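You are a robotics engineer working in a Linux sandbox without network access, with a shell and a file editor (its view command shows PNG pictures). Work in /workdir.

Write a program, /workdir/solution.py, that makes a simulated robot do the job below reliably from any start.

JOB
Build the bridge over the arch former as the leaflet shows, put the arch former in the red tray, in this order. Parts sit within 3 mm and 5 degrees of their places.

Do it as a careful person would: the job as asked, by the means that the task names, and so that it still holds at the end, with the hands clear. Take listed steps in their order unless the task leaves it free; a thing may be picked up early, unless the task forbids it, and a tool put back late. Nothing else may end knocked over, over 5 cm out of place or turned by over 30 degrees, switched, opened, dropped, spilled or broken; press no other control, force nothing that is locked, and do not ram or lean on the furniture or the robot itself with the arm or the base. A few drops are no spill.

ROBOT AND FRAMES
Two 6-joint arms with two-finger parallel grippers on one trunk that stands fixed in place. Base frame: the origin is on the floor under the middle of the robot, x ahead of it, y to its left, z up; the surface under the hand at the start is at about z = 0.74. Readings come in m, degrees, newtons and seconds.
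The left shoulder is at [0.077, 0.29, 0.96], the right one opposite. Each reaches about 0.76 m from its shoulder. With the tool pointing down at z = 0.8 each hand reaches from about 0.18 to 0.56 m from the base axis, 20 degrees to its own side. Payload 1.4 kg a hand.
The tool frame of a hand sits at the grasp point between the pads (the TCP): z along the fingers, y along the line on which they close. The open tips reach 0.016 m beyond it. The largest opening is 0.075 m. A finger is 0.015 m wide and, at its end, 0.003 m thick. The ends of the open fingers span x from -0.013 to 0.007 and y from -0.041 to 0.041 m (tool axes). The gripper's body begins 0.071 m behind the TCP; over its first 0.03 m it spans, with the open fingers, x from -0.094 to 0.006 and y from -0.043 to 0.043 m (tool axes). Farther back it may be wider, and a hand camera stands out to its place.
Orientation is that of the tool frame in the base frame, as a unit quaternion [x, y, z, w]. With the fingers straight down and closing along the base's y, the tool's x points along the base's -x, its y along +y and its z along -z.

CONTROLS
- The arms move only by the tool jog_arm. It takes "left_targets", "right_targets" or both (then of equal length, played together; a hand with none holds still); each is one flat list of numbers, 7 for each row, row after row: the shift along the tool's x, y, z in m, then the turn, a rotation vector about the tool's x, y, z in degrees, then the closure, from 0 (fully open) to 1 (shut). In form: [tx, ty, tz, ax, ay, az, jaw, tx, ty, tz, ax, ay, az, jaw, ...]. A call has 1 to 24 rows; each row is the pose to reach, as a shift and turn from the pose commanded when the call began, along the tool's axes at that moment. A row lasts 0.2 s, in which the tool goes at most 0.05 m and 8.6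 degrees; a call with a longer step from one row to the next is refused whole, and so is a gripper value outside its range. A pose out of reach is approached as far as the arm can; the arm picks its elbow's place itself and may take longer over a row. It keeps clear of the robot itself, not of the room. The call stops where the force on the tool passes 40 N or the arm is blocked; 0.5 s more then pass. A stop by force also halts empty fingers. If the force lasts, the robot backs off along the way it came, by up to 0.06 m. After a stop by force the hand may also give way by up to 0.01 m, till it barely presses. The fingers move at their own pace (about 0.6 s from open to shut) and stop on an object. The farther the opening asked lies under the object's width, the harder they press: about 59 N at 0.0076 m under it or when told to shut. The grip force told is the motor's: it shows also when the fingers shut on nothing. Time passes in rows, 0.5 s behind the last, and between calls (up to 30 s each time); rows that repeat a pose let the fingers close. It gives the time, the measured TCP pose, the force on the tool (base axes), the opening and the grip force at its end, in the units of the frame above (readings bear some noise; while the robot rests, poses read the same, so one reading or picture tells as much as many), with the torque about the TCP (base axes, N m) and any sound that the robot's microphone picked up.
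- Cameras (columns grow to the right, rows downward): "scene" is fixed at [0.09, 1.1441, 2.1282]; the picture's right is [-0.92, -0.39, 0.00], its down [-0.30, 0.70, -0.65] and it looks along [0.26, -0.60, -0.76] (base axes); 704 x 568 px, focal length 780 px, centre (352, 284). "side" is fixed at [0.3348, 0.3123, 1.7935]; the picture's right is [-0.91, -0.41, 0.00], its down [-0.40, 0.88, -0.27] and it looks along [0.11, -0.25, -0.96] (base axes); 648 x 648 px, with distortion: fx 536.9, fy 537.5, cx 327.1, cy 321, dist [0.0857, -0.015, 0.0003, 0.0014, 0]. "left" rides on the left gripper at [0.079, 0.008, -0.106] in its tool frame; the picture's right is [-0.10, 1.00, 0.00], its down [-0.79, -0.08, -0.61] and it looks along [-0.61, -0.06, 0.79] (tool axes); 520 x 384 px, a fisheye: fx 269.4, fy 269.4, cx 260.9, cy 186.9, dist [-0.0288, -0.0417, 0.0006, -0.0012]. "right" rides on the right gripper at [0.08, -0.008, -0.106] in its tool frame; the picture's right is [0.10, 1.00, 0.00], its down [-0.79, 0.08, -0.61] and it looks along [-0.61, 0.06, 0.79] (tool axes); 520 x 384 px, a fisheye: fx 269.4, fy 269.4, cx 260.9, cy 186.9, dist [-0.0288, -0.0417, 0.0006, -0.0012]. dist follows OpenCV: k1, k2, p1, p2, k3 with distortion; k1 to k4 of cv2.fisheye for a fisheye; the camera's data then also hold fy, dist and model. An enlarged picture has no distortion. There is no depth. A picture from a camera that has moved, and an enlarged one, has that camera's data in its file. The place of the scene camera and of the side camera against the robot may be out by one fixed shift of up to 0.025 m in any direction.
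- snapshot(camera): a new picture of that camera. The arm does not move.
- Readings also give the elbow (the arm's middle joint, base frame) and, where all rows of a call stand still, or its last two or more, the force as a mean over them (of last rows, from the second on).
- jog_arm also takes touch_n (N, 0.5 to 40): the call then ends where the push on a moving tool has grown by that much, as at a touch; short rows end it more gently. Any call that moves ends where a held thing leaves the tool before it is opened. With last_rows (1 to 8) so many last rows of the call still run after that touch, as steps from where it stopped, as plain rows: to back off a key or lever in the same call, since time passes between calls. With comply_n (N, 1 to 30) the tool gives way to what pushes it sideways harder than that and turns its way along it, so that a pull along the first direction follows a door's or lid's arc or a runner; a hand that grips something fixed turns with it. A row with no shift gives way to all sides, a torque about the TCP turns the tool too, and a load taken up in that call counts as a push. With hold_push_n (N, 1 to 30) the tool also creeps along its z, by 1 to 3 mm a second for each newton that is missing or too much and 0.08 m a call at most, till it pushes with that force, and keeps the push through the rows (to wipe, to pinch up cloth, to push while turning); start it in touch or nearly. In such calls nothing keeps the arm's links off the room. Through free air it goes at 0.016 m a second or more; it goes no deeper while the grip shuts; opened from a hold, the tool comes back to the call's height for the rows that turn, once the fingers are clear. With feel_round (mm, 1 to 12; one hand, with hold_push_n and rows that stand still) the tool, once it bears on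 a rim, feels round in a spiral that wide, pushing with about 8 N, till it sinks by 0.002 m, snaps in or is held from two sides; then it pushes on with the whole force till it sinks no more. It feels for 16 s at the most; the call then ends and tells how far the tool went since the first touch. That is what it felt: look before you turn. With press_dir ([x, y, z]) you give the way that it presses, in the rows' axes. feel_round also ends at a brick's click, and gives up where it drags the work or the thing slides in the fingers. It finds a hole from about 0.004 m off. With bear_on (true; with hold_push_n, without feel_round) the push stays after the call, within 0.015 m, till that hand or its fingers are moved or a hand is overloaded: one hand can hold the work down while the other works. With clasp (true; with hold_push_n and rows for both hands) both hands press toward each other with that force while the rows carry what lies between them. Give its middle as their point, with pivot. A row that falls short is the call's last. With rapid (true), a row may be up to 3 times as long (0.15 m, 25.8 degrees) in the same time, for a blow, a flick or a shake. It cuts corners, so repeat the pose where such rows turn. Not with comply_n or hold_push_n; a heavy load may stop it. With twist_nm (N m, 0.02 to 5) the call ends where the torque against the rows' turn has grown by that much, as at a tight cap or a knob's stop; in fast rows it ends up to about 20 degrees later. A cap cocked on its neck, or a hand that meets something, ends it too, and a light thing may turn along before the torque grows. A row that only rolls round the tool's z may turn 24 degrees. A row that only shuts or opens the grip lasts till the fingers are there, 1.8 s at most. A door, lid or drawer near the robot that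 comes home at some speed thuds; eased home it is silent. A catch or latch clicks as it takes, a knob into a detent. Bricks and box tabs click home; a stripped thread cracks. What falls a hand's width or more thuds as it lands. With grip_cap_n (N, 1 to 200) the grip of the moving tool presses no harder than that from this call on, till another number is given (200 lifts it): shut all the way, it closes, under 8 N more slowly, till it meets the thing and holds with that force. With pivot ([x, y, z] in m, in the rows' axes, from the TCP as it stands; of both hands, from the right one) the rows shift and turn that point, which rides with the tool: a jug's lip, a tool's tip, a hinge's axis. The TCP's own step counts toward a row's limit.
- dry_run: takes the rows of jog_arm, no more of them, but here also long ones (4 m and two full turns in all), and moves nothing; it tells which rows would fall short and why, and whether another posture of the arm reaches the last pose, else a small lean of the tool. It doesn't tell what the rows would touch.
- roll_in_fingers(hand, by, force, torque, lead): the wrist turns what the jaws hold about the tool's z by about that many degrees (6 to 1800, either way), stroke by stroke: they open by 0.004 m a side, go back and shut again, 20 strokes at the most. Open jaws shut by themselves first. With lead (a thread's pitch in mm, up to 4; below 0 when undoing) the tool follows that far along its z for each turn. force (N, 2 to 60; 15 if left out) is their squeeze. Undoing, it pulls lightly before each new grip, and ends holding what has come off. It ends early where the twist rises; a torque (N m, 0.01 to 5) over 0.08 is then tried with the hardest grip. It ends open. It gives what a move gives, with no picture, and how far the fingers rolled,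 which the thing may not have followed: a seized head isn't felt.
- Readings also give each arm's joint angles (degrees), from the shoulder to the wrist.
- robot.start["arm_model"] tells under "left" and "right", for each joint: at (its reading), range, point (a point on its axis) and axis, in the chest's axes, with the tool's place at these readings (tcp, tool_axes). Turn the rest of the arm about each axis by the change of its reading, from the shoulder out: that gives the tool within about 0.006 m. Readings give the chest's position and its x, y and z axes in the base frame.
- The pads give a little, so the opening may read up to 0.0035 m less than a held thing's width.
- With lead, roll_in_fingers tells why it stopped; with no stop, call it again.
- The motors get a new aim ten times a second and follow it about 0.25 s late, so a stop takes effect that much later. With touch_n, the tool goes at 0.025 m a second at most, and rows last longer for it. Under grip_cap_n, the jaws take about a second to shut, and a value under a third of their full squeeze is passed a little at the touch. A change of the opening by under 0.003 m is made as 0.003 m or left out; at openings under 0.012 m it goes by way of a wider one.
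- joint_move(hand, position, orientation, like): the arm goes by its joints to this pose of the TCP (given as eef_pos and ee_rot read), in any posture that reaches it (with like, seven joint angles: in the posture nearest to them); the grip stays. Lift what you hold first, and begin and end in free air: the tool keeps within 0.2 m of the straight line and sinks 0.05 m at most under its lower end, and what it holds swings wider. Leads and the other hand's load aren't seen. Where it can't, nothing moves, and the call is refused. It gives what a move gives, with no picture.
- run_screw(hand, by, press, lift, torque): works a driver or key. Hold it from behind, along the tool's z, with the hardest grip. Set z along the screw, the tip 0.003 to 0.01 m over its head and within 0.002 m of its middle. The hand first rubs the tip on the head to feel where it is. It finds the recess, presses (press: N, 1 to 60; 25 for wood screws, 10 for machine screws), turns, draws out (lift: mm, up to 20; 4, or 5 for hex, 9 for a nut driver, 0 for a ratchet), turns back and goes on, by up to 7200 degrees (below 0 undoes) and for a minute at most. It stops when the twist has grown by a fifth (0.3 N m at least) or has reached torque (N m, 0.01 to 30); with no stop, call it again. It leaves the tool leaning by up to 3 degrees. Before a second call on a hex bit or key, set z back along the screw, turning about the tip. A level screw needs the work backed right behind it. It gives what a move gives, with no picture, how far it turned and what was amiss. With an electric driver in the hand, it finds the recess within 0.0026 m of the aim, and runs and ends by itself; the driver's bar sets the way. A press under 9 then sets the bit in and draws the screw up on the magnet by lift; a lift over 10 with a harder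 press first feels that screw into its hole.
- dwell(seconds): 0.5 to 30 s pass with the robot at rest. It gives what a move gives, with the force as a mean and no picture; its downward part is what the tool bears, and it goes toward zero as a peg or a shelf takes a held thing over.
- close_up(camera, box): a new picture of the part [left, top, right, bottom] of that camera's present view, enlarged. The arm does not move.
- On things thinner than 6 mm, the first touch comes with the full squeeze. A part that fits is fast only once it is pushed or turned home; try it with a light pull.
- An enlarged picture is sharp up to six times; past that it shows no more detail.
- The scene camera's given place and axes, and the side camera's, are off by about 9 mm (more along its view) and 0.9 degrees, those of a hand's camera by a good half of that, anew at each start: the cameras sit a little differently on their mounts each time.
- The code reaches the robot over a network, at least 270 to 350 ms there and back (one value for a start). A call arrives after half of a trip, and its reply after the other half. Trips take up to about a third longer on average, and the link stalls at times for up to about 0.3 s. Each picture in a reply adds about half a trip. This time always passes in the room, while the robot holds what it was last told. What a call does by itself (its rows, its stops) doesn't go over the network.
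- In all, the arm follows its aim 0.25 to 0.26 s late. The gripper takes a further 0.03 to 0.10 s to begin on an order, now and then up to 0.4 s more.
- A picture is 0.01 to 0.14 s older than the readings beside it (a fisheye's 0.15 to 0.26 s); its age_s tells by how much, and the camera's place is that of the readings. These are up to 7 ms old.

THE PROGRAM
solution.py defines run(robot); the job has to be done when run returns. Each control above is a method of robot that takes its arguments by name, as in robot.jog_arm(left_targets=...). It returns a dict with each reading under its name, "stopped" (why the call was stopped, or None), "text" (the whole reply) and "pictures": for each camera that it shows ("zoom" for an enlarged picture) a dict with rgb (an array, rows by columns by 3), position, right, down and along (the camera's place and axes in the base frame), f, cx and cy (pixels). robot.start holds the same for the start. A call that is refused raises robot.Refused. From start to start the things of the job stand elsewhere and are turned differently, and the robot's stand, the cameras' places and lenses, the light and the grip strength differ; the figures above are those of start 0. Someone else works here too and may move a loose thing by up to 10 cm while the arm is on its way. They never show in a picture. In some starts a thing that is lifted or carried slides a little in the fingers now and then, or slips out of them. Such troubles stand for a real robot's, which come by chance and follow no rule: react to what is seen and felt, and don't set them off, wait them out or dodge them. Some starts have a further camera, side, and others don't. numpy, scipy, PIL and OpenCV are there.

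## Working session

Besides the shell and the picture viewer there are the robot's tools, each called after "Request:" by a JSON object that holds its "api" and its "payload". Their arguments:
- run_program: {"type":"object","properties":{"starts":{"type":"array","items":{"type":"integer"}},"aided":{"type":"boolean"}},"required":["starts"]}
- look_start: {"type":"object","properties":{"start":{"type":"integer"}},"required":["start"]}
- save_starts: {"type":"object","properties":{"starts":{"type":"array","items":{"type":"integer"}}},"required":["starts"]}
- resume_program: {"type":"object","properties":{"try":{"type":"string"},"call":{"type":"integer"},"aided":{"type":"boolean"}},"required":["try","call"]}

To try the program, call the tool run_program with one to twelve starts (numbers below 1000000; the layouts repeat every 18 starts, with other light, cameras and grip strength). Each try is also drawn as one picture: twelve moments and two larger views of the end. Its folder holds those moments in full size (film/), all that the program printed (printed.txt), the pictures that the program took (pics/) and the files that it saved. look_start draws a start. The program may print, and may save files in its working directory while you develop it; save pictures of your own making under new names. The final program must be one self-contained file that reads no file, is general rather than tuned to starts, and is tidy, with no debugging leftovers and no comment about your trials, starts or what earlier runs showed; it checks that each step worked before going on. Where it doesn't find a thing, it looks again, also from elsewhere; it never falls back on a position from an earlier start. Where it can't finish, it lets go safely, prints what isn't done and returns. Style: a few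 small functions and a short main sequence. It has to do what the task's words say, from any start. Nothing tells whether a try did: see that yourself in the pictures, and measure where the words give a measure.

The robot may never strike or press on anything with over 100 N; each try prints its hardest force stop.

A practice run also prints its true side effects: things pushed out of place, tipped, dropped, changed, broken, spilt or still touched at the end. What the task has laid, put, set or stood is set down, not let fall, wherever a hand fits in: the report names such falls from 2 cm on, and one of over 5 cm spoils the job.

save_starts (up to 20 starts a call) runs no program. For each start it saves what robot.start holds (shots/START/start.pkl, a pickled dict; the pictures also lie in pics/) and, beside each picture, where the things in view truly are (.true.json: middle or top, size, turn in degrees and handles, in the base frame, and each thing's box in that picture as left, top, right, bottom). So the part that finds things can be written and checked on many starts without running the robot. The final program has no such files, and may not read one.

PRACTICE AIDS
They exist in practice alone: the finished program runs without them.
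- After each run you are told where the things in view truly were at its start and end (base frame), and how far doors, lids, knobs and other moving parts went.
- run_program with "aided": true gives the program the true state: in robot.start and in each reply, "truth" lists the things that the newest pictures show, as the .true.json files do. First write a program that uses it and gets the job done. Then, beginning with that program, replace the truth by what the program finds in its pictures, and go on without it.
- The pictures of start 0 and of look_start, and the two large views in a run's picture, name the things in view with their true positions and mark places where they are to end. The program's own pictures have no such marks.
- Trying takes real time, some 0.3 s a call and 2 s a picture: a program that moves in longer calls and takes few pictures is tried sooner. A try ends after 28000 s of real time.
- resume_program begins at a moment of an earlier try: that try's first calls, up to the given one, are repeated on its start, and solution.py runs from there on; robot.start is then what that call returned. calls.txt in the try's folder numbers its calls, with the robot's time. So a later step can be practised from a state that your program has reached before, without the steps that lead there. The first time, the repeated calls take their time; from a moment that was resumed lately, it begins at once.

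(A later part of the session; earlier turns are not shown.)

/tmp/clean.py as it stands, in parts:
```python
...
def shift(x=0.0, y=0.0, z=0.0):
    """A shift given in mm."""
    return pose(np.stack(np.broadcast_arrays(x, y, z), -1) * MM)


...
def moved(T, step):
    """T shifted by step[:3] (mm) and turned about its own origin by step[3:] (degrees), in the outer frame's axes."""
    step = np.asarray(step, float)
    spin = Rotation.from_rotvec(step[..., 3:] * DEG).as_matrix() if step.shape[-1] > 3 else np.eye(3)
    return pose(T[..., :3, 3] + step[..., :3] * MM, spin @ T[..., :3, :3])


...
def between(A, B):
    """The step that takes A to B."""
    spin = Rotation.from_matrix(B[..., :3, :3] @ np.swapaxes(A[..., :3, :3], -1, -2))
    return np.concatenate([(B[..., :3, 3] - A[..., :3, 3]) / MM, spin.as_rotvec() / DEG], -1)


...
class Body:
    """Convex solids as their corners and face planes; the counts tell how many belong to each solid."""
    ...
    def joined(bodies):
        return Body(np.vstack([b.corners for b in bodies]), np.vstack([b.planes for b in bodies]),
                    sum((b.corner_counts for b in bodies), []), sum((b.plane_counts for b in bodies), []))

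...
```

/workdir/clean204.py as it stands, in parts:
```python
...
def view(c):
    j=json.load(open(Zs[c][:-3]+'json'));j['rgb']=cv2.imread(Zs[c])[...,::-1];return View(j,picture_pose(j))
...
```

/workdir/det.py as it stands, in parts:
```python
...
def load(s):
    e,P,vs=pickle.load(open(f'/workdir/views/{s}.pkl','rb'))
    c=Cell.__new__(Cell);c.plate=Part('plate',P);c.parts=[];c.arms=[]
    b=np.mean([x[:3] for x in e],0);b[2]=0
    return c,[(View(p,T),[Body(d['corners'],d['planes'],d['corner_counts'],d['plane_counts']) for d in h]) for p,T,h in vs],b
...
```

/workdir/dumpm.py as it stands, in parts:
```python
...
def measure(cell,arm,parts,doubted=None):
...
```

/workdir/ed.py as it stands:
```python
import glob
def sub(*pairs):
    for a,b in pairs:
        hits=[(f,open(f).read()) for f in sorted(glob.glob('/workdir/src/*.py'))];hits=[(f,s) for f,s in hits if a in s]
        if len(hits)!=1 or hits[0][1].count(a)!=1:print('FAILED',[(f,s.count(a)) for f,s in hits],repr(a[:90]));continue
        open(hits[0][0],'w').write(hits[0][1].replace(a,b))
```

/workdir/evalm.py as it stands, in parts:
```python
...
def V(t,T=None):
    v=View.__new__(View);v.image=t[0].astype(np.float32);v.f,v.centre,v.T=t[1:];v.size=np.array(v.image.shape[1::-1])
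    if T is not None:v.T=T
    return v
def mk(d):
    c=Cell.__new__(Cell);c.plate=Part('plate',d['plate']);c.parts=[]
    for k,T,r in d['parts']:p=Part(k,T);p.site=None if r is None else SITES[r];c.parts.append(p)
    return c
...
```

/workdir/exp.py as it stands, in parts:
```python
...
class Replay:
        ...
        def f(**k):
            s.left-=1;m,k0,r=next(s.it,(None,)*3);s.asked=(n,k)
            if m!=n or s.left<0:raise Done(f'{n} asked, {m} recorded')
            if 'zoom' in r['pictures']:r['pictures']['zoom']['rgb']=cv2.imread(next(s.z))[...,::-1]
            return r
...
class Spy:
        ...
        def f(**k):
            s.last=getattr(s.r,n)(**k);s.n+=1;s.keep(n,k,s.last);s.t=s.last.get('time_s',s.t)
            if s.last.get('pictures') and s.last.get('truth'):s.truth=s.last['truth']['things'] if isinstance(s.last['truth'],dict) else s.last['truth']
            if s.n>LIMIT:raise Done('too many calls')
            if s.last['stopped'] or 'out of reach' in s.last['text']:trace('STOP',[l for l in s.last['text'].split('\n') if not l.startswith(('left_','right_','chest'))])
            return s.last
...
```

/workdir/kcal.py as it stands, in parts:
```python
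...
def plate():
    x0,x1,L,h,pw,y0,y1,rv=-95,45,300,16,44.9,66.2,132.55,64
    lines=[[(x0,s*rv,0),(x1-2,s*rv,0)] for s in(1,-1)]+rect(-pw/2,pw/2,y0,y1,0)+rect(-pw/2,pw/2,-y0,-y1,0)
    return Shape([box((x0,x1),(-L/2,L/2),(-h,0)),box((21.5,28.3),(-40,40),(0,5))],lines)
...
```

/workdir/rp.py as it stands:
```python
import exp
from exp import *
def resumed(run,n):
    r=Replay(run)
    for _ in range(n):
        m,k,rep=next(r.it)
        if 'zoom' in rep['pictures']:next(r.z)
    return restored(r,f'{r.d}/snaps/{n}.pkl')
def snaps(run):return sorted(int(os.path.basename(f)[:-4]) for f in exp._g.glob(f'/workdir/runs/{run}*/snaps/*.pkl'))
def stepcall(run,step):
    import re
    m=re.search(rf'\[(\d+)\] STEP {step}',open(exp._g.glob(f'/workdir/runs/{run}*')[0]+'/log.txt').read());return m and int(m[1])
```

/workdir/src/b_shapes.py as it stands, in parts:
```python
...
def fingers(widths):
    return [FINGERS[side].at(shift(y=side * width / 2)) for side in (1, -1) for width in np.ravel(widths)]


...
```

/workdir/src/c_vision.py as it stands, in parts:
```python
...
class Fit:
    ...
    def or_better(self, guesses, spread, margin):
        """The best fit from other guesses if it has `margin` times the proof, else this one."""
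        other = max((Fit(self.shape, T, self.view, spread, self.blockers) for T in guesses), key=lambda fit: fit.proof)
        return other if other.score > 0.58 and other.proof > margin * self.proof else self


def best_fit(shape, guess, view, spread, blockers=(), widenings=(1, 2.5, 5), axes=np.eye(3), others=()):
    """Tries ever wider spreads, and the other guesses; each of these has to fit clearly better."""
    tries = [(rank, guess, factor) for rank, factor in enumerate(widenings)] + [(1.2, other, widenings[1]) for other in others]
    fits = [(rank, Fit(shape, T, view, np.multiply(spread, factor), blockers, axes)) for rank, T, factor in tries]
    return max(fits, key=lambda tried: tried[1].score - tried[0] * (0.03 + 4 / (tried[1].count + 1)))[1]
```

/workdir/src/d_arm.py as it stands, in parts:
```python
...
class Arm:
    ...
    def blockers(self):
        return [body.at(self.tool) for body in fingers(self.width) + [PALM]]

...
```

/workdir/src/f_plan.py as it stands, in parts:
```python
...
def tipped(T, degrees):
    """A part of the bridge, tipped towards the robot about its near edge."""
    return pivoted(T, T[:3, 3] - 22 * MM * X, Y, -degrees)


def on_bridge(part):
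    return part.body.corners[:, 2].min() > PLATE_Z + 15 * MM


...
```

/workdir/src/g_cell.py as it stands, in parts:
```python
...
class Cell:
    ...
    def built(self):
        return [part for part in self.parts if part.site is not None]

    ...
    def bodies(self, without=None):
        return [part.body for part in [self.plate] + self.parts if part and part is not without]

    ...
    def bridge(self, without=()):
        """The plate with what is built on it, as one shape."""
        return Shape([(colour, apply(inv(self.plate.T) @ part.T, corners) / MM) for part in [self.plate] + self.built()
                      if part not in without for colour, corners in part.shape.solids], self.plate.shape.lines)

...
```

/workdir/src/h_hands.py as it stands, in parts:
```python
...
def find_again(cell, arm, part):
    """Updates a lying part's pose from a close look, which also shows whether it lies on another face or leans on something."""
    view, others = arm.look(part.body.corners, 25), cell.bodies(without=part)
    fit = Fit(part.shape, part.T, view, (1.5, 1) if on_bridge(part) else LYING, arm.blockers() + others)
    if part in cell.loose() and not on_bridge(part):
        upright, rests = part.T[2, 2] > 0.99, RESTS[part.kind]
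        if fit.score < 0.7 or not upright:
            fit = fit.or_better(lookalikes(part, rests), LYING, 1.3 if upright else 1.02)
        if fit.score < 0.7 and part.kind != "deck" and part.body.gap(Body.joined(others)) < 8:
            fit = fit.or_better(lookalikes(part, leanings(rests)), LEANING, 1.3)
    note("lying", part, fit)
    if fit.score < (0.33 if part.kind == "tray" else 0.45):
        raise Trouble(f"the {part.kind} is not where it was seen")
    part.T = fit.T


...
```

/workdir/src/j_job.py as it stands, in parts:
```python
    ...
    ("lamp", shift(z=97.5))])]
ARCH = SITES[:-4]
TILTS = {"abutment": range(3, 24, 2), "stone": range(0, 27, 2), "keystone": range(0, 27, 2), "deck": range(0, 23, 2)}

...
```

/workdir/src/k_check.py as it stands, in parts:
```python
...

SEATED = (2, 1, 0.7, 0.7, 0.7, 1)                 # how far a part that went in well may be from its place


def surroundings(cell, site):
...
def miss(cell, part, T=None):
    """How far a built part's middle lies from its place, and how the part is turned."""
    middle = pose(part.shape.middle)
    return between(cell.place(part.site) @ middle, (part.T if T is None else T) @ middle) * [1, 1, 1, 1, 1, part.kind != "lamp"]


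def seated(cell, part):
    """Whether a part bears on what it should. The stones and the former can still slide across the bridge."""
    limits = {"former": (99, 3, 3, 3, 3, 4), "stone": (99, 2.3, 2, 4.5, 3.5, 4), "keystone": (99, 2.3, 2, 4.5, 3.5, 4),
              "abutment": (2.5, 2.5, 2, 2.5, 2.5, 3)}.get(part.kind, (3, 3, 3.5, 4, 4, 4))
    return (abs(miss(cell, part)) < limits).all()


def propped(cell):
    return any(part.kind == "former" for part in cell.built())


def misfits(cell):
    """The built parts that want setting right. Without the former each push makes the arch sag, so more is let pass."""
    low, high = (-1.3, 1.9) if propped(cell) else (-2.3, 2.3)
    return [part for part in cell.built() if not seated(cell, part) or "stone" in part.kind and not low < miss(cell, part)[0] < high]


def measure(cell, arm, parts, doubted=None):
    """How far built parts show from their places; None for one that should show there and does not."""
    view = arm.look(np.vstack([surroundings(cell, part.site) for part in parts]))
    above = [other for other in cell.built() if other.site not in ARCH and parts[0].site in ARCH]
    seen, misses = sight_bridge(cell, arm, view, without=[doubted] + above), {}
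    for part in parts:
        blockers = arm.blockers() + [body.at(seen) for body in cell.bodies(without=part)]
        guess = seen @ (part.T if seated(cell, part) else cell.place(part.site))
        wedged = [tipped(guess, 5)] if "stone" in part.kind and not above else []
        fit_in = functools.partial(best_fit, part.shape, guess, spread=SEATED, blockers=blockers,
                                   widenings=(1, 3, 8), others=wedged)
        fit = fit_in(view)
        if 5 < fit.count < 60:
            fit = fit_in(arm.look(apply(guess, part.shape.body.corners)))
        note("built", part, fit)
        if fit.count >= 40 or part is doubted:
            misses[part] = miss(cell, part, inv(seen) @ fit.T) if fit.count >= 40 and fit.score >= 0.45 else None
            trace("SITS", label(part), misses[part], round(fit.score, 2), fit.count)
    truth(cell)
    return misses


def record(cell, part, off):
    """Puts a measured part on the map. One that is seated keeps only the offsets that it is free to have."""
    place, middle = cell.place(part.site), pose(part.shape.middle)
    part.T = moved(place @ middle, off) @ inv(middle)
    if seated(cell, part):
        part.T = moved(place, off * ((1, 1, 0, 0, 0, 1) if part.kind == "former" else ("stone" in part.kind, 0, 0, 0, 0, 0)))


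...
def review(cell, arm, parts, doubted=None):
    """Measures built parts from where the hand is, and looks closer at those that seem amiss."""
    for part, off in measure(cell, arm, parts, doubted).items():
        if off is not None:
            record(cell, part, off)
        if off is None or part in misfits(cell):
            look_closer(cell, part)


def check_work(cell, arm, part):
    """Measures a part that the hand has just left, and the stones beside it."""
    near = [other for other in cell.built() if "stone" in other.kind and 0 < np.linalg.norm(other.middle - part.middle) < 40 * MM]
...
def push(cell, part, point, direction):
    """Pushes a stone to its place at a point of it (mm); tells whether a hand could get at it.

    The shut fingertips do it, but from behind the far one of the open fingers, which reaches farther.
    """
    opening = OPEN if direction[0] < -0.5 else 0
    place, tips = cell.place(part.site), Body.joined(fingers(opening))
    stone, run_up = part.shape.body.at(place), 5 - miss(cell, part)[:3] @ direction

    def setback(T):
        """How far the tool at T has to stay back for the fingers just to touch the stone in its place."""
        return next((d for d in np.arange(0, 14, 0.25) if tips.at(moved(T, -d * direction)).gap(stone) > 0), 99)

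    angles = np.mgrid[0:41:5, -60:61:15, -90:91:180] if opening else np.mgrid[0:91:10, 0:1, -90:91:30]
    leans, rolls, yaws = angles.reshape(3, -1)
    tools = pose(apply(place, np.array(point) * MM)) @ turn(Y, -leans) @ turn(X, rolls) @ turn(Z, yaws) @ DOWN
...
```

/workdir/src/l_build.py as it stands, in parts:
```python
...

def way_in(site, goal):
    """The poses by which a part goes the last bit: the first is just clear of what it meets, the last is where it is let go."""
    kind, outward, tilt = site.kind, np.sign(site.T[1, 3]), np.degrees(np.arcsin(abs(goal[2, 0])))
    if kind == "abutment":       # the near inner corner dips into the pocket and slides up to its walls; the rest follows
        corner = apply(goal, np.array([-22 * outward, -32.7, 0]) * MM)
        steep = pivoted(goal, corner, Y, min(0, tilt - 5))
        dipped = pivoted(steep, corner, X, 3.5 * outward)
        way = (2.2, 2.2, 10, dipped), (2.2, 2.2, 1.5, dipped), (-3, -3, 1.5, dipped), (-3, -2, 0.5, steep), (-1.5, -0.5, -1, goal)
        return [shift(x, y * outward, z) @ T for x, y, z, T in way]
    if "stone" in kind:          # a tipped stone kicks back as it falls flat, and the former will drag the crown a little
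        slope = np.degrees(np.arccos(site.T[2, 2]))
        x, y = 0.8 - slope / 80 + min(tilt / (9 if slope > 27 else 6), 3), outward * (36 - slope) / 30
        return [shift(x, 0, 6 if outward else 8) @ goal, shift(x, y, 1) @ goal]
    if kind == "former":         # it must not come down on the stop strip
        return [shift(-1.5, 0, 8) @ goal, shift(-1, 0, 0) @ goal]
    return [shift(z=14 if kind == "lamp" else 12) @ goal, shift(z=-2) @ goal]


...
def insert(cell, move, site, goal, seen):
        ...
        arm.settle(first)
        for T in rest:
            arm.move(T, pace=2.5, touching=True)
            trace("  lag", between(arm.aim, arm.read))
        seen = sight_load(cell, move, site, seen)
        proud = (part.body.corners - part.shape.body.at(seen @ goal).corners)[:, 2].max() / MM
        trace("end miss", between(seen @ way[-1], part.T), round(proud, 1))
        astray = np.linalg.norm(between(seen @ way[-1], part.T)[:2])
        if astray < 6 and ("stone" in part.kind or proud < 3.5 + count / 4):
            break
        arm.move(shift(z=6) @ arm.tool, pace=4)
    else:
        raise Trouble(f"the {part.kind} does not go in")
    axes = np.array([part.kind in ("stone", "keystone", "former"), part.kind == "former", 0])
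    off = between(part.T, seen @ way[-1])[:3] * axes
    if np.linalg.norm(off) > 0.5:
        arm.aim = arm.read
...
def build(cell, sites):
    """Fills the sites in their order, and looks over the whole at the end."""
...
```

View /tmp/s.png

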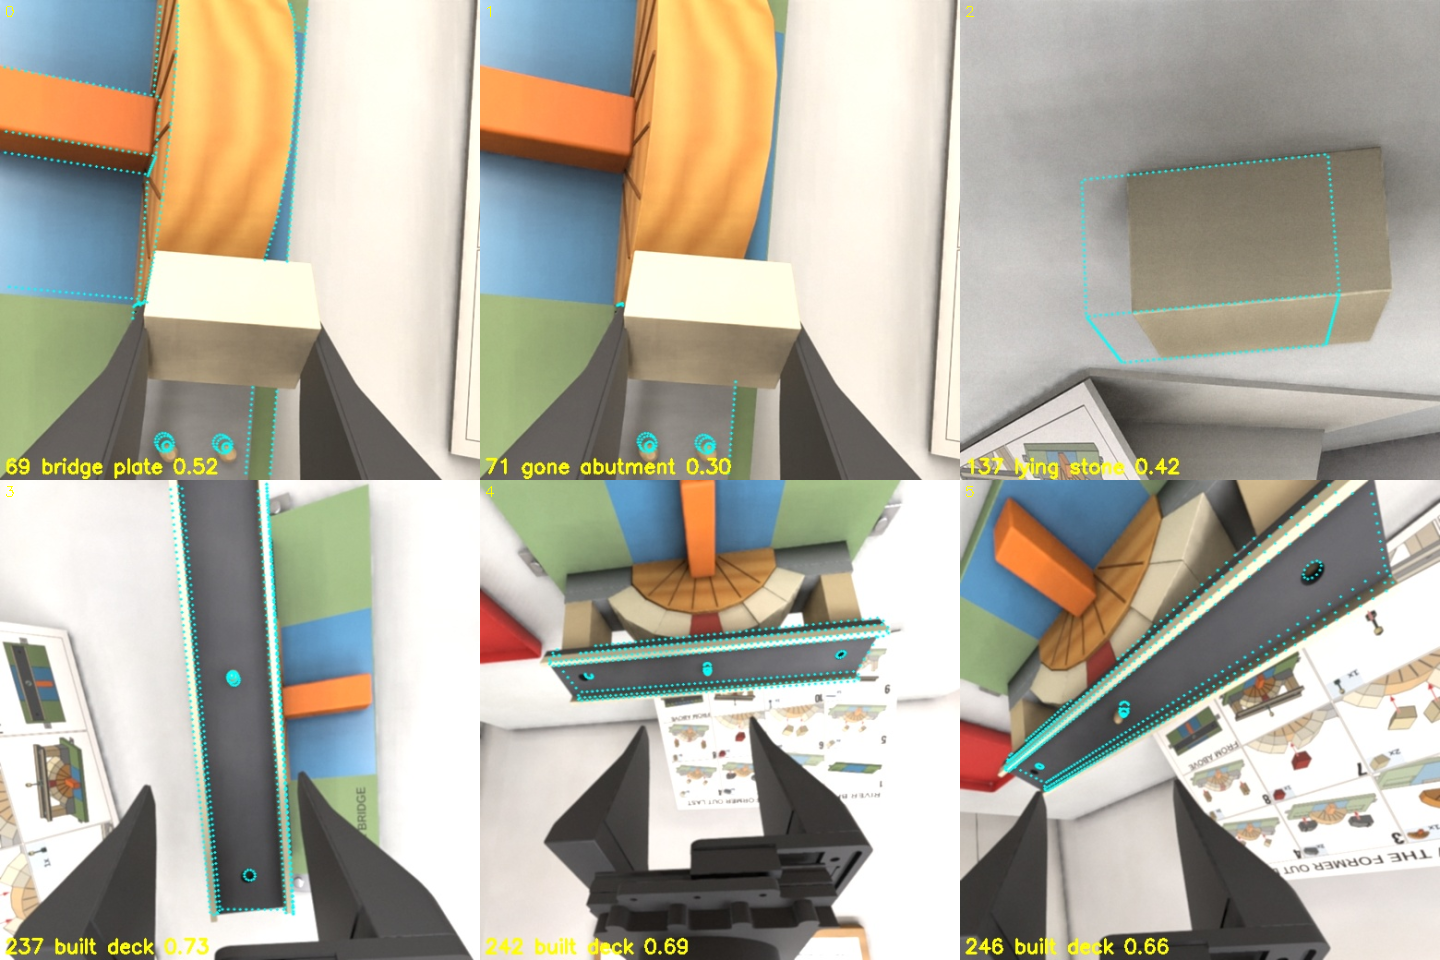

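```bash
cd /workdir && export OMP_NUM_THREADS=1 OPENBLAS_NUM_THREADS=1 && grep -l "LOST" runs/03[5-8]*/log.txt runs/04*/log.txt | xargs grep -H LOST | cut -c1-70; cat > /tmp/e.py <<'EOF'
from ed import sub
sub(
("""def way_in(site, goal):
""","""def tilt_of(T):
    return np.degrees(np.arcsin(abs(T[2, 0])))


def way_in(site, goal):
"""),
("""np.sign(site.T[1, 3]), np.degrees(np.arcsin(abs(goal[2, 0])))
""","""np.sign(site.T[1, 3]), tilt_of(goal)
"""),
("""    return [shift(z=14 if kind == "lamp" else 12) @ goal, shift(z=-2) @ goal]
""","""    return [shift(tilt / 12, 0, z) @ goal for z in (14 if kind == "lamp" else 12, -2)]      # a tipped deck's holes lean back


def proud_limit(kind, goal):
    \"\"\"How many mm a part may seem to stand proud though it is home. A tipped deck that misses its pegs stays only a little higher.\"\"\"
    return {"stone": np.inf, "keystone": np.inf, "deck": np.clip(5.8 - tilt_of(goal) / 4, 2.2, 3.5)}.get(kind, 3.5)
"""),
("""        if astray < 6 and ("stone" in part.kind or proud < 3.5 + count / 4):""",
"""        if astray < 6 and proud < proud_limit(part.kind, goal) + count / 4:"""),
("""              "abutment": (2.5, 2.5, 2, 2.5, 2.5, 3)}.get(""","""              "abutment": (2.5, 2.5, 2, 2.5, 2.5, 3), "deck": (3, 3, 2.3, 1.2, 4, 4)}.get("""),
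("""(-1.3, 1.9) if propped(cell) else (-2.3, 2.3)""","""(-1.3, 1.9) if propped(cell) else (-2.1, 3)"""),
("""        wedged = [tipped(guess, 5)] if "stone" in part.kind and not above else []
""","""        stuck = [tipped(guess, STUCK[part.kind])] if part.kind in STUCK and not above else []
"""),
("""others=wedged)""","""others=stuck)"""),
("""# how far a part that went in well may be from its place
""","""# how far a part that went in well may be from its place
STUCK = {"stone": 5, "keystone": 5, "deck": 22}   # degrees by which a part stays tipped when it sticks on its way in
"""),
("""    \"\"\"Measures built parts from where the hand is, and looks closer at those that seem amiss.\"\"\"
    for part, off in measure(cell, arm, parts, doubted).items():
        if off is not None:
            record(cell, part, off)
        if off is None or part in misfits(cell):
""","""    \"\"\"Measures built parts from where the hand is, and looks closer at those that seem amiss.

    One picture does not tell whether the deck hangs on a peg, nor how far the former has dragged the crown along.
    \"\"\"
    for part, off in measure(cell, arm, parts, doubted).items():
        if off is not None:
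            record(cell, part, off)
        unclear = part is doubted and part.kind == "deck" or part.site in CROWN and not propped(cell)
        if off is None or unclear or part in misfits(cell):
"""),
("""ARCH = SITES[:-4]
""","""ARCH, CROWN = SITES[:-4], SITES[-7:-4]
"""),
("""    place, tips = cell.place(part.site), Body.joined(fingers(opening))
""","""    short = 0 if propped(cell) else 0.7              # the free arch sags with each mm that a stone slides
    place, tips = moved(cell.place(part.site), -short * direction), Body.joined(fingers(opening))
"""),
("""    fit = Fit(part.shape, part.T, view, (1.5, 1) if on_bridge(part) else LYING, arm.blockers() + others)
""","""    spread = np.array((1.5, 1) if on_bridge(part) else LYING)
    fit = Fit(part.shape, part.T, view, spread, arm.blockers() + others)
    if fit.score < 0.55:
        fit = fit.or_better([part.T], 2.5 * spread, 1.3)
"""))
EOF
PYTHONPATH=.:$PYTHONPATH python3 /tmp/e.py; cat > /tmp/t3.py <<'EOF'
from evalm import *
for run in ('042_start295','042_start294','042_start293'):
  for d in pickle.load(open(f'/tmp/ms/{run}.pkl','rb')):
    if 12 not in [f[0] for f in d['fits']] or 12 not in d['truth']:continue
    c=mk(d);view=V(d['view']);P={p.site.rank:p for p in c.built()};p=P[12];p.T=c.place(p.site);wo=[p]+[P[r] for r in (13,) if r in P]
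    bf=best_fit(c.bridge(wo),c.plate.T,view,(2,.5),d['blockers']+[q.body for q in c.parts if q.site is None or q in wo])
    seen=d['after']@inv(view.T)@bf.T@inv(c.plate.T);g=seen@p.T
    ft=best_fit(p.shape,g,V([f[4] for f in d['fits'] if f[0]==12][0]),SEATED,d['blockers']+[b.at(seen) for b in c.bodies(without=p)],widenings=(1,3,8),others=[tipped(g,22)])
    print(run,d['n'],round(bf.score,2),miss(c,p,inv(seen)@ft.T),round(ft.score,2),d['truth'][12])
EOF
PYTHONPATH=.:$PYTHONPATH python3 /tmp/t3.py
```

```text
runs/036_start222/log.txt:[627] LOST deck12
runs/036_start222/log.txt:[680] LOST deck12
runs/036_start222/log.txt:[693] LOST form0
runs/036_start222/log.txt:[792] LOST form0
runs/036_start222/log.txt:[799] LOST deck12
runs/036_start222/log.txt:[882] LOST form0
runs/036_start222/log.txt:[889] LOST deck12
runs/036_start222/log.txt:[909] LOST abut2
runs/036_start222/log.txt:[974] LOST form0
042_start295 529 0.73 [ 0.33  1.24  3.86  1.52 -0.56  0.35] 0.85 [-2.   0.   4.9]
042_start295 544 0.67 [-1.38  0.71  5.3   1.86 -0.24  0.41] 0.83 [-2.   0.   4.9]
042_start295 606 0.69 [ 0.28  1.26  3.84  1.41 -0.59  0.27] 0.84 [-2.   0.   4.9]
042_start295 616 0.66 [ 2.54 -0.14  3.18  1.53 -0.63 -0.01] 0.79 [-2.   0.   4.9]
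042_start294 711 0.73 [ 1.09  0.08  0.25  0.07 -0.05  0.11] 0.78 [ 0.   0.  -0.1]
042_start294 726 0.69 [ 0.99  0.2   0.28 -0.06 -0.1   0.01] 0.77 [ 0.   0.  -0.1]
042_start294 823 0.66 [ 0.82  0.01  0.29  0.13 -0.04 -0.35] 0.8 [ 0.   0.  -0.1]
042_start294 843 0.63 [ 1.11  0.07  0.32  0.06 -0.14 -0.28] 0.77 [ 0.   0.  -0.1]
042_start293 484 0.7 [ 0.14 -0.56  0.2  -0.13 -0.3  -0.11] 0.78 [-1.  -1.  -0.1]
042_start293 507 0.67 [-0.02 -0.4   0.26 -0.15 -0.13 -0.12] 0.81 [-1.  -1.  -0.1]
042_start293 568 0.65 [-0.07 -0.53  0.07 -0.11 -0.28 -0.05] 0.79 [-1.  -1.  -0.1]
042_start293 585 0.69 [-0.01 -0.38  0.28 -0.15 -0.2  -0.12] 0.81 [-1.  -1.  -0.1]
```

```bash
cd /workdir && export OMP_NUM_THREADS=1 OPENBLAS_NUM_THREADS=1 && cat > /tmp/t4.py <<'EOF'
from rp import *
exp.proud_limit=lambda *a:99
exp.note=lambda t,p,f:t in('built','lying') and print('   ',t,p.kind,round(f.score,2),f.count,between(f.guess,f.T))
c=resumed('042_start294',480)
try:build(c,SITES)
except (Done,Trouble) as e:print('cut',e)
EOF
PYTHONPATH=.:$PYTHONPATH python3 /tmp/t4.py | grep -E "deck|cut" | cut -c1-130
```

```text
[480] MOVE left deck w50 twist 0 from [471.63  94.8 ] to [627.91  57.59 850.12] last=True tilt 14 lean u33 real 1 cpu 1 sim 0
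    lying deck 0.75 546 [ 0.68  4.42 -0.45  0.15  0.27 -0.08]
    lying deck 0.69 481 [ 0.6  -0.06  0.14  0.03  0.19  0.04]
cut close_up asked, jog_arm recorded
```

```bash
cd /workdir && ls src && wc -l src/*.py && cat main_run.py && cat resume.json
```

```text
a_geom.py
b_shapes.py
c_vision.py
d_arm.py
f_plan.py
g_cell.py
h_hands.py
head.txt
i_find.py
j_job.py
k_check.py
l_build.py
m_main.py
  141 src/a_geom.py
   96 src/b_shapes.py
  125 src/c_vision.py
  259 src/d_arm.py
  192 src/f_plan.py
   76 src/g_cell.py
  164 src/h_hands.py
  212 src/i_find.py
   72 src/j_job.py
  237 src/k_check.py
  270 src/l_build.py
   64 src/m_main.py
 1908 total
import sys;sys.path.insert(0,'/workdir')
import exp
from exp import *
def run(robot):
    try:
        R=json.load(open('/workdir/resume.json')).get(str(START)) if robot.start.get('time_s',0)>1 else None
        cell=restored(robot,'/workdir/runs/'+R['snap']) if R else started(robot)
        if R:exec(R.get('code',''),exp.__dict__,dict(cell=cell))
        do_job(cell,R['step'] if R else 1)
        trace('END',[label(p) for p in misfits(cell)],f'real {time.time()-exp.spy.t0:.0f} cpu {time.process_time():.0f}')
        for cam in ('scene',):
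            exp.spy.snapshot(camera=cam);truth(cell)
    except (Exception,Done): trace('CRASH',traceback.format_exc())
{"262":{"snap":"040_start262/snaps/806.pkl","step":3}}
```

```bash
cd /workdir && export OMP_NUM_THREADS=1 OPENBLAS_NUM_THREADS=1 && time python3 mock.py 2 2>&1 | tail -15
```

```text
[235]   goal [  0.   0.   0.   0.   0. 180.] 32.52961233733621
[243] MOVE right pier w26 twist 0 from [ 266.1 -493.2] to [ 521.68 -286.06  789.4 ] last=True tilt 0 lean d6 real 33 cpu 33 sim 358
[252]   goal [0. 0. 0. 0. 0. 0.] 22.361448958858134
[260] MOVE right deck w50 twist 0 from [ 366.74 -184.4 ] to [ 521.68 -168.66  844.8 ] last=True tilt 0 lean d0 real 35 cpu 35 sim 381
[269]   goal [0. 0. 0. 0. 0. 0.] 14.053482522896246
[283] MOVE right lamp w14 twist 0 from [ 290.59 -611.07] to [ 521.68 -168.66  853.5 ] last=True tilt 0 lean d12 real 37 cpu 38 sim 413
[292]   goal [ 0.   0.   0.   0.   0.  67.5] 11.490104763477973
[310] STEP 3
[315] MOVE right former w22 twist 0 from [ 521.68 -168.66] to [ 453.68 -168.66  756.  ] last=True tilt 0 lean d36 [-71.02   0.    22.77] real 42 cpu 43 sim 461
[349] STEP 4
[385] STEP 5
[385] MOVE right former w22 twist 0 from [ 453.68 -168.65] to [ 547.76 -514.57  743.92] last=True tilt 0 lean d24 real 53 cpu 53 sim 548
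The bridge stands and the former lies in the tray.
calls 406 pics 143 rows 2878 cpu 55.207667819 True
rss 152
real	0m55.464s
user	0m54.807s
sys	0m0.552s
```

```bash
cd /workdir && cat src/head.txt src/j_job.py src/k_check.py
```

```text
"""Builds the toy arch bridge over its former in the leaflet's order, then draws the former out and lays it in the red tray.

Everything is measured with the hand cameras, by fitting the parts' known shapes to the edges in the pictures; the same
fits teach each arm how far it truly is from its readings. The job itself is listed in STEPS, at the end.
"""


# ---------------------------------------------------------------- the bridge, in the leaflet's order

Site = collections.namedtuple("Site", "rank kind T")
SITES = [Site(rank, *entry) for rank, entry in enumerate([
    ("former", np.eye(4)),
    *(("abutment", shift(0, 99.5 * s, -6) @ turn(Z, 90 - 90 * s)) for s in (1, -1)),
    *(("stone", shift(z=-12.6) @ turn(X, angle * s) @ shift(z=73.2)) for angle in (54, 36, 18) for s in (1, -1)),
    ("keystone", shift(z=60.6)),
    *(("pier", shift(0, 117.4 * s, 33.4)) for s in (1, -1)),
    ("deck", shift(z=88.8)),
    ("lamp", shift(z=97.5))])]
ARCH, CROWN = SITES[:-4], SITES[-7:-4]
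TILTS = {"abutment": range(3, 24, 2), "stone": range(0, 27, 2), "keystone": range(0, 27, 2), "deck": range(0, 23, 2)}


def goals_for(kind, T):
    """Poses for letting go of a part whose place is T, and their costs.

    Far from the robot the hand cannot close along x, so a part goes in near edge first; a stone at the crown can also be
    held by its upper edges and slide the last few mm.
    """
    tilts = np.array(TILTS.get(kind, [0]))
    goals, costs = tipped(T, tilts), tilts * {"abutment": tilts / 6, "deck": 2.0}.get(kind, 1.0)
    if "stone" in kind and T[2, 2] > 0.9:
        drops = np.arange(8, 15, 2)
        goals, costs = np.concatenate([goals, T @ shift(z=drops)]), np.r_[costs, drops]
    return (goals[:, None] @ symmetries(kind)).reshape(-1, 4, 4), np.repeat(costs, len(symmetries(kind)))


def plan(cell, parts, goals, costs, patience=2):
    """The next move on the way to the goals; it takes another part aside where that one is in the way."""
    planner = Planner(cell.arms, cell.fixed(without=parts[0]), cell.loose())
    for rests, twist in ((1, 0), (1, 30), (4, 42)):
        twists = range(-twist, twist + 1, 6) if parts[0].site is None else [0]
        move = planner.first_move(parts, goals, costs, cell.stages(parts[0], RESTS[parts[0].kind][:rests]), twists)
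        if move:
            break
    else:
        raise Trouble(f"no grasp takes the {parts[0].kind} there")
    if not move.in_the_way:
        return move
    if not patience:
        raise Trouble(f"the {move.in_the_way[0].kind} is in the way")
    return plan_aside(cell, move.in_the_way[0], move.hands + [move.part.shape.body.at(move.goal)], patience - 1)


def rests_for(part):
    return RESTS[part.kind][:1 if part.T[2, 2] > 0.9 else None]


def plan_aside(cell, part, avoid=(), patience=2):
    stages = cell.stages(part, rests_for(part), [*avoid, part.body])
    if not len(stages):
        raise Trouble(f"there is no room to lay the {part.kind} aside")
    move = plan(cell, [part], stages, apart(stages, part.T)[0] / 100, patience)
    move.last = False
    return move


def walled_in(cell, part):
    """Whether the bridge will bar the way to the part by the time that it is needed."""
    if part.kind == "former" or part.middle[0] < cell.plate.middle[0] or part.middle[2] > PLATE_Z + 25 * MM:
        return False
    if abs(part.middle[1] - cell.plate.middle[1]) > 0.3:
        return False
    needed = max(site.rank for site in SITES if site.kind == part.kind)
    bridge = [SHAPES[site.kind].body.at(cell.place(site)) for site in SITES[:needed]]
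    stages = cell.stages(part, rests_for(part))
    planner = Planner(cell.arms, Body.joined([cell.fixed()] + bridge), [])
    return not planner.first_move([part], stages, np.zeros(len(stages)), stages[:0])


# ---------------------------------------------------------------- checking the bridge and setting it right

SEATED = (2, 1, 0.7, 0.7, 0.7, 1)                 # how far a part that went in well may be from its place
STUCK = {"stone": 5, "keystone": 5, "deck": 22}   # degrees by which a part stays tipped when it sticks on its way in


def surroundings(cell, site):
    return apply(cell.place(site), np.vstack([box((-45, 45), (-55, 55), (-20, 20)) * MM, SHAPES[site.kind].body.corners]))


def fit_bridge(cell, arm, view, without):
    others = [part.body for part in cell.parts if part.site is None or part in without]
    return best_fit(cell.bridge(without), cell.plate.T, view, (2, 0.5), arm.blockers() + others)


def sight_bridge(cell, arm, view, without=(), learn=True):
    """The step from where the bridge is mapped to where this arm sees it from here.

    Where the whole fits badly its stones may have shifted, and the rest has to do.
    """
    fit = fit_bridge(cell, arm, view, without)
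    if fit.score < 0.5:
        rest = fit_bridge(cell, arm, view, [*without, *(part for part in cell.built() if "stone" in part.kind)])
        fit = rest if rest.count > 150 and rest.score > fit.score + 0.03 else fit
    note("bridge", cell.plate, fit)
    if fit.score < (0.35 if apart(fit.T, cell.plate.T)[0] < 7 else 0.5):
        raise Trouble("the bridge does not show where it stood")
    if learn and fit.count > 150 and fit.score > 0.5:
        arm.learn_landmark(cell.plate.T, fit)
    before, view.T = view.T, arm.tool @ arm.mount
    return view.T @ inv(before) @ fit.T @ inv(cell.plate.T)


def check_standing(cell, arm, view, seen):
    """Makes sure that the built parts in the picture are still there."""
    for part in cell.built():
        blockers = arm.blockers() + [body.at(seen) for body in cell.bodies(without=part)]
        fit = Fit(part.shape, seen @ part.T, view, SEATED, blockers)
        if fit.count > 70 and fit.score < 0.3:
            note("gone", part, fit)
            raise Trouble(f"the {part.kind} has left its place")


def miss(cell, part, T=None):
    """How far a built part's middle lies from its place, and how the part is turned."""
    middle = pose(part.shape.middle)
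    return between(cell.place(part.site) @ middle, (part.T if T is None else T) @ middle) * [1, 1, 1, 1, 1, part.kind != "lamp"]


def seated(cell, part):
    """Whether a part bears on what it should. The stones and the former can still slide across the bridge."""
    limits = {"former": (99, 3, 3, 3, 3, 4), "stone": (99, 2.3, 2, 4.5, 3.5, 4), "keystone": (99, 2.3, 2, 4.5, 3.5, 4),
              "abutment": (2.5, 2.5, 2, 2.5, 2.5, 3), "deck": (3, 3, 2.3, 1.2, 4, 4)}.get(part.kind, (3, 3, 3.5, 4, 4, 4))
    return (abs(miss(cell, part)) < limits).all()


def propped(cell):
    return any(part.kind == "former" for part in cell.built())


def misfits(cell):
    """The built parts that want setting right. Without the former each push makes the arch sag, so more is let pass."""
    low, high = (-1.3, 1.9) if propped(cell) else (-2.1, 3)
    return [part for part in cell.built() if not seated(cell, part) or "stone" in part.kind and not low < miss(cell, part)[0] < high]


def measure(cell, arm, parts, doubted=None):
    """How far built parts show from their places; None for one that should show there and does not."""
    view = arm.look(np.vstack([surroundings(cell, part.site) for part in parts]))
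    above = [other for other in cell.built() if other.site not in ARCH and parts[0].site in ARCH]
    seen, misses = sight_bridge(cell, arm, view, without=[doubted] + above), {}
    for part in parts:
        blockers = arm.blockers() + [body.at(seen) for body in cell.bodies(without=part)]
        guess = seen @ (part.T if seated(cell, part) else cell.place(part.site))
        stuck = [tipped(guess, STUCK[part.kind])] if part.kind in STUCK and not above else []
        fit_in = functools.partial(best_fit, part.shape, guess, spread=SEATED, blockers=blockers,
                                   widenings=(1, 3, 8), others=stuck)
        fit = fit_in(view)
        if 5 < fit.count < 60:
            fit = fit_in(arm.look(apply(guess, part.shape.body.corners)))
        note("built", part, fit)
        if fit.count >= 40 or part is doubted:
            misses[part] = miss(cell, part, inv(seen) @ fit.T) if fit.count >= 40 and fit.score >= 0.45 else None
            trace("SITS", label(part), misses[part], round(fit.score, 2), fit.count)
    truth(cell)
    return misses


def record(cell, part, off):
    """Puts a measured part on the map. One that is seated keeps only the offsets that it is free to have."""
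    place, middle = cell.place(part.site), pose(part.shape.middle)
    part.T = moved(place @ middle, off) @ inv(middle)
    if seated(cell, part):
        part.T = moved(place, off * ((1, 1, 0, 0, 0, 1) if part.kind == "former" else ("stone" in part.kind, 0, 0, 0, 0, 0)))


def look_closer(cell, part):
    """Measures a built part from three sides, as one picture hardly tells its distance; forgets it where it does not show."""
    arm, weights, misses = cell.arms[0 if part.middle[1] > 0 else 1], [], []
    for lean, yaw, roll in ((5, 0, 0), (45, 0, 0), (15, 50, 25)):
        look_over(cell, arm, part.middle / MM, lean, yaw, roll, distance=220)
        if (off := measure(cell, arm, [part], part)[part]) is not None:
            sight = np.r_[unit(part.middle - (arm.tool @ arm.mount)[:3, 3]), 0, 0, 0]
            weights.append(np.eye(6) - 0.98 * np.outer(sight, sight))
            misses.append(off)
    if misses:
        trace("FUSED", label(part), np.linalg.solve(sum(weights), sum(map(np.dot, weights, misses))), len(misses))
        record(cell, part, np.linalg.solve(sum(weights), sum(map(np.dot, weights, misses))))
    else:
        trace("LOST", label(part))
        cell.parts.remove(part)


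def search_bridge(cell):
    """Looks for missing parts at the next places of the bridge."""
    for site in empty_sites(cell, SITES)[:2]:
        if site.kind in missing(cell):
            part = Part(site.kind, cell.place(site))
            part.site = site
            cell.parts.append(part)
            look_closer(cell, part)


def review(cell, arm, parts, doubted=None):
    """Measures built parts from where the hand is, and looks closer at those that seem amiss.

    One picture does not tell whether the deck hangs on a peg, nor how far the former has dragged the crown along.
    """
    for part, off in measure(cell, arm, parts, doubted).items():
        if off is not None:
            record(cell, part, off)
        unclear = part is doubted and part.kind == "deck" or part.site in CROWN and not propped(cell)
        if off is None or unclear or part in misfits(cell):
            look_closer(cell, part)


def check_work(cell, arm, part):
    """Measures a part that the hand has just left, and the stones beside it."""
    near = [other for other in cell.built() if "stone" in other.kind and 0 < np.linalg.norm(other.middle - part.middle) < 40 * MM]
    review(cell, arm, [part] + near, part)


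def inspect(cell):
    """Measures all that is built, the arch and what stands above it, each half with the arm on its side."""
    for arm, sites in itertools.product(cell.arms, (ARCH, SITES[len(ARCH):])):
        if parts := [part for part in cell.built() if part.site in sites and part.site.T[1, 3] * arm.side >= 0]:
            look_over(cell, arm, apply(cell.plate.T, np.array([0, 55 * arm.side, 60]) * MM) / MM, 15, 15, distance=250)
            review(cell, arm, parts)


def push(cell, part, point, direction):
    """Pushes a stone to its place at a point of it (mm); tells whether a hand could get at it.

    The shut fingertips do it, but from behind the far one of the open fingers, which reaches farther.
    """
    opening = OPEN if direction[0] < -0.5 else 0
    short = 0 if propped(cell) else 0.7              # the free arch sags with each mm that a stone slides
    place, tips = moved(cell.place(part.site), -short * direction), Body.joined(fingers(opening))
    stone, run_up = part.shape.body.at(place), 5 - miss(cell, part)[:3] @ direction

    def setback(T):
        """How far the tool at T has to stay back for the fingers just to touch the stone in its place."""
        return next((d for d in np.arange(0, 14, 0.25) if tips.at(moved(T, -d * direction)).gap(stone) > 0), 99)

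    angles = np.mgrid[0:41:5, -60:61:15, -90:91:180] if opening else np.mgrid[0:91:10, 0:1, -90:91:30]
    leans, rolls, yaws = angles.reshape(3, -1)
    tools = pose(apply(place, np.array(point) * MM)) @ turn(Y, -leans) @ turn(X, rolls) @ turn(Z, yaws) @ DOWN
    tools = tools @ shift(0, np.sign(yaws) * opening / 2, -16)
    setbacks = np.array([setback(T) for T in tools])
    tools = moved(tools, -np.outer(setbacks, direction))
    costs = np.where(setbacks < 14, setbacks / 3 + abs(yaws) / 90, np.inf)
    costs = [np.where(arm.room(moved(tools, -run_up * direction)) > 0, costs, np.inf) for arm in cell.arms]
    choice = cell.easiest(cell.arms, tools, costs, opening, part, least=1, bulk=6)
    if not choice:
        return False
    arm, end = choice[0], tools[choice[1]]
    trace("PUSH", label(part), miss(cell, part), direction, arm.name, leans[choice[1]], rolls[choice[1]], yaws[choice[1]], setbacks[choice[1]])
    ready, arm.opening = moved(end, -run_up * direction), opening
    travel(cell, arm, ready @ shift(z=-35))
    arm.move(sight_bridge(cell, arm, arm.look(surroundings(cell, part.site))) @ ready, pace=5)
    seen = sight_bridge(cell, arm, arm.look(surroundings(cell, part.site)), without=[part])
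    arm.settle(seen @ end, abs(direction))
    arm.move(seen @ ready, pace=4)
    arm.move(seen @ ready @ shift(z=-35), pace=6)
    arm.grip(OPEN)
    check_work(cell, arm, part)
    return True


def load_on(cell, part):
    """The built parts that rest on this one, directly or through others."""
    above = [other for other in cell.built() if other.site.rank > part.site.rank and other.body.gap(part.body) < 3]
    return above + [further for other in above for further in load_on(cell, other)]


def give_up_places(cell, parts):
    """Counts built parts as loose again, so that they are set anew, provided that a hand can do that for the first of them."""
    sites = {part: part.site for part in parts}
    for part in parts:
        part.site = None
    try:
        plan(cell, parts[:1], *goals_for(parts[0].kind, cell.place(sites[parts[0]])), patience=4)
    except Trouble:
        for part in parts:
            part.site = sites[part]
    return parts[0].site is None


def set_right(cell, part):
    """Tries the gentlest remedy for a part that is out of place; the last is to take it up anew. Tells whether there was one."""
    off = miss(cell, part)
    distance, angle = np.linalg.norm(off.reshape(2, 3), axis=1)
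    if "stone" in part.kind and seated(cell, part):
        if push(cell, part, *(((-22, 0, 11), X) if off[0] < 0 else ((22, 0, 18), -X))):
            return True
    elif "stone" in part.kind and distance < 7 and angle < 12 and part.touch_ups < 3:
        if push(cell, part, (0, 0, 25.8), -cell.place(part.site)[:3, 2]):
            return True
    parts = [part] + load_on(cell, part)
    if len(parts) > 1 and (distance < 3.5 or any("stone" not in other.kind for other in parts)):
        return False
    if not propped(cell) or seated(cell, part) and distance < 2.8:
        return False
    trace("REPICK", [label(other) for other in parts])
    return give_up_places(cell, parts)


def touch_up(cell):
    """Sets right, the worst first, what is out of place on the bridge."""
    while wrong := [part for part in misfits(cell) if part.touch_ups < 4]:
        keep(cell)
        part = max(wrong, key=lambda part: np.linalg.norm(miss(cell, part)[:3]))
        part.touch_ups += 1
        if not set_right(cell, part):
            part.touch_ups = 4
```

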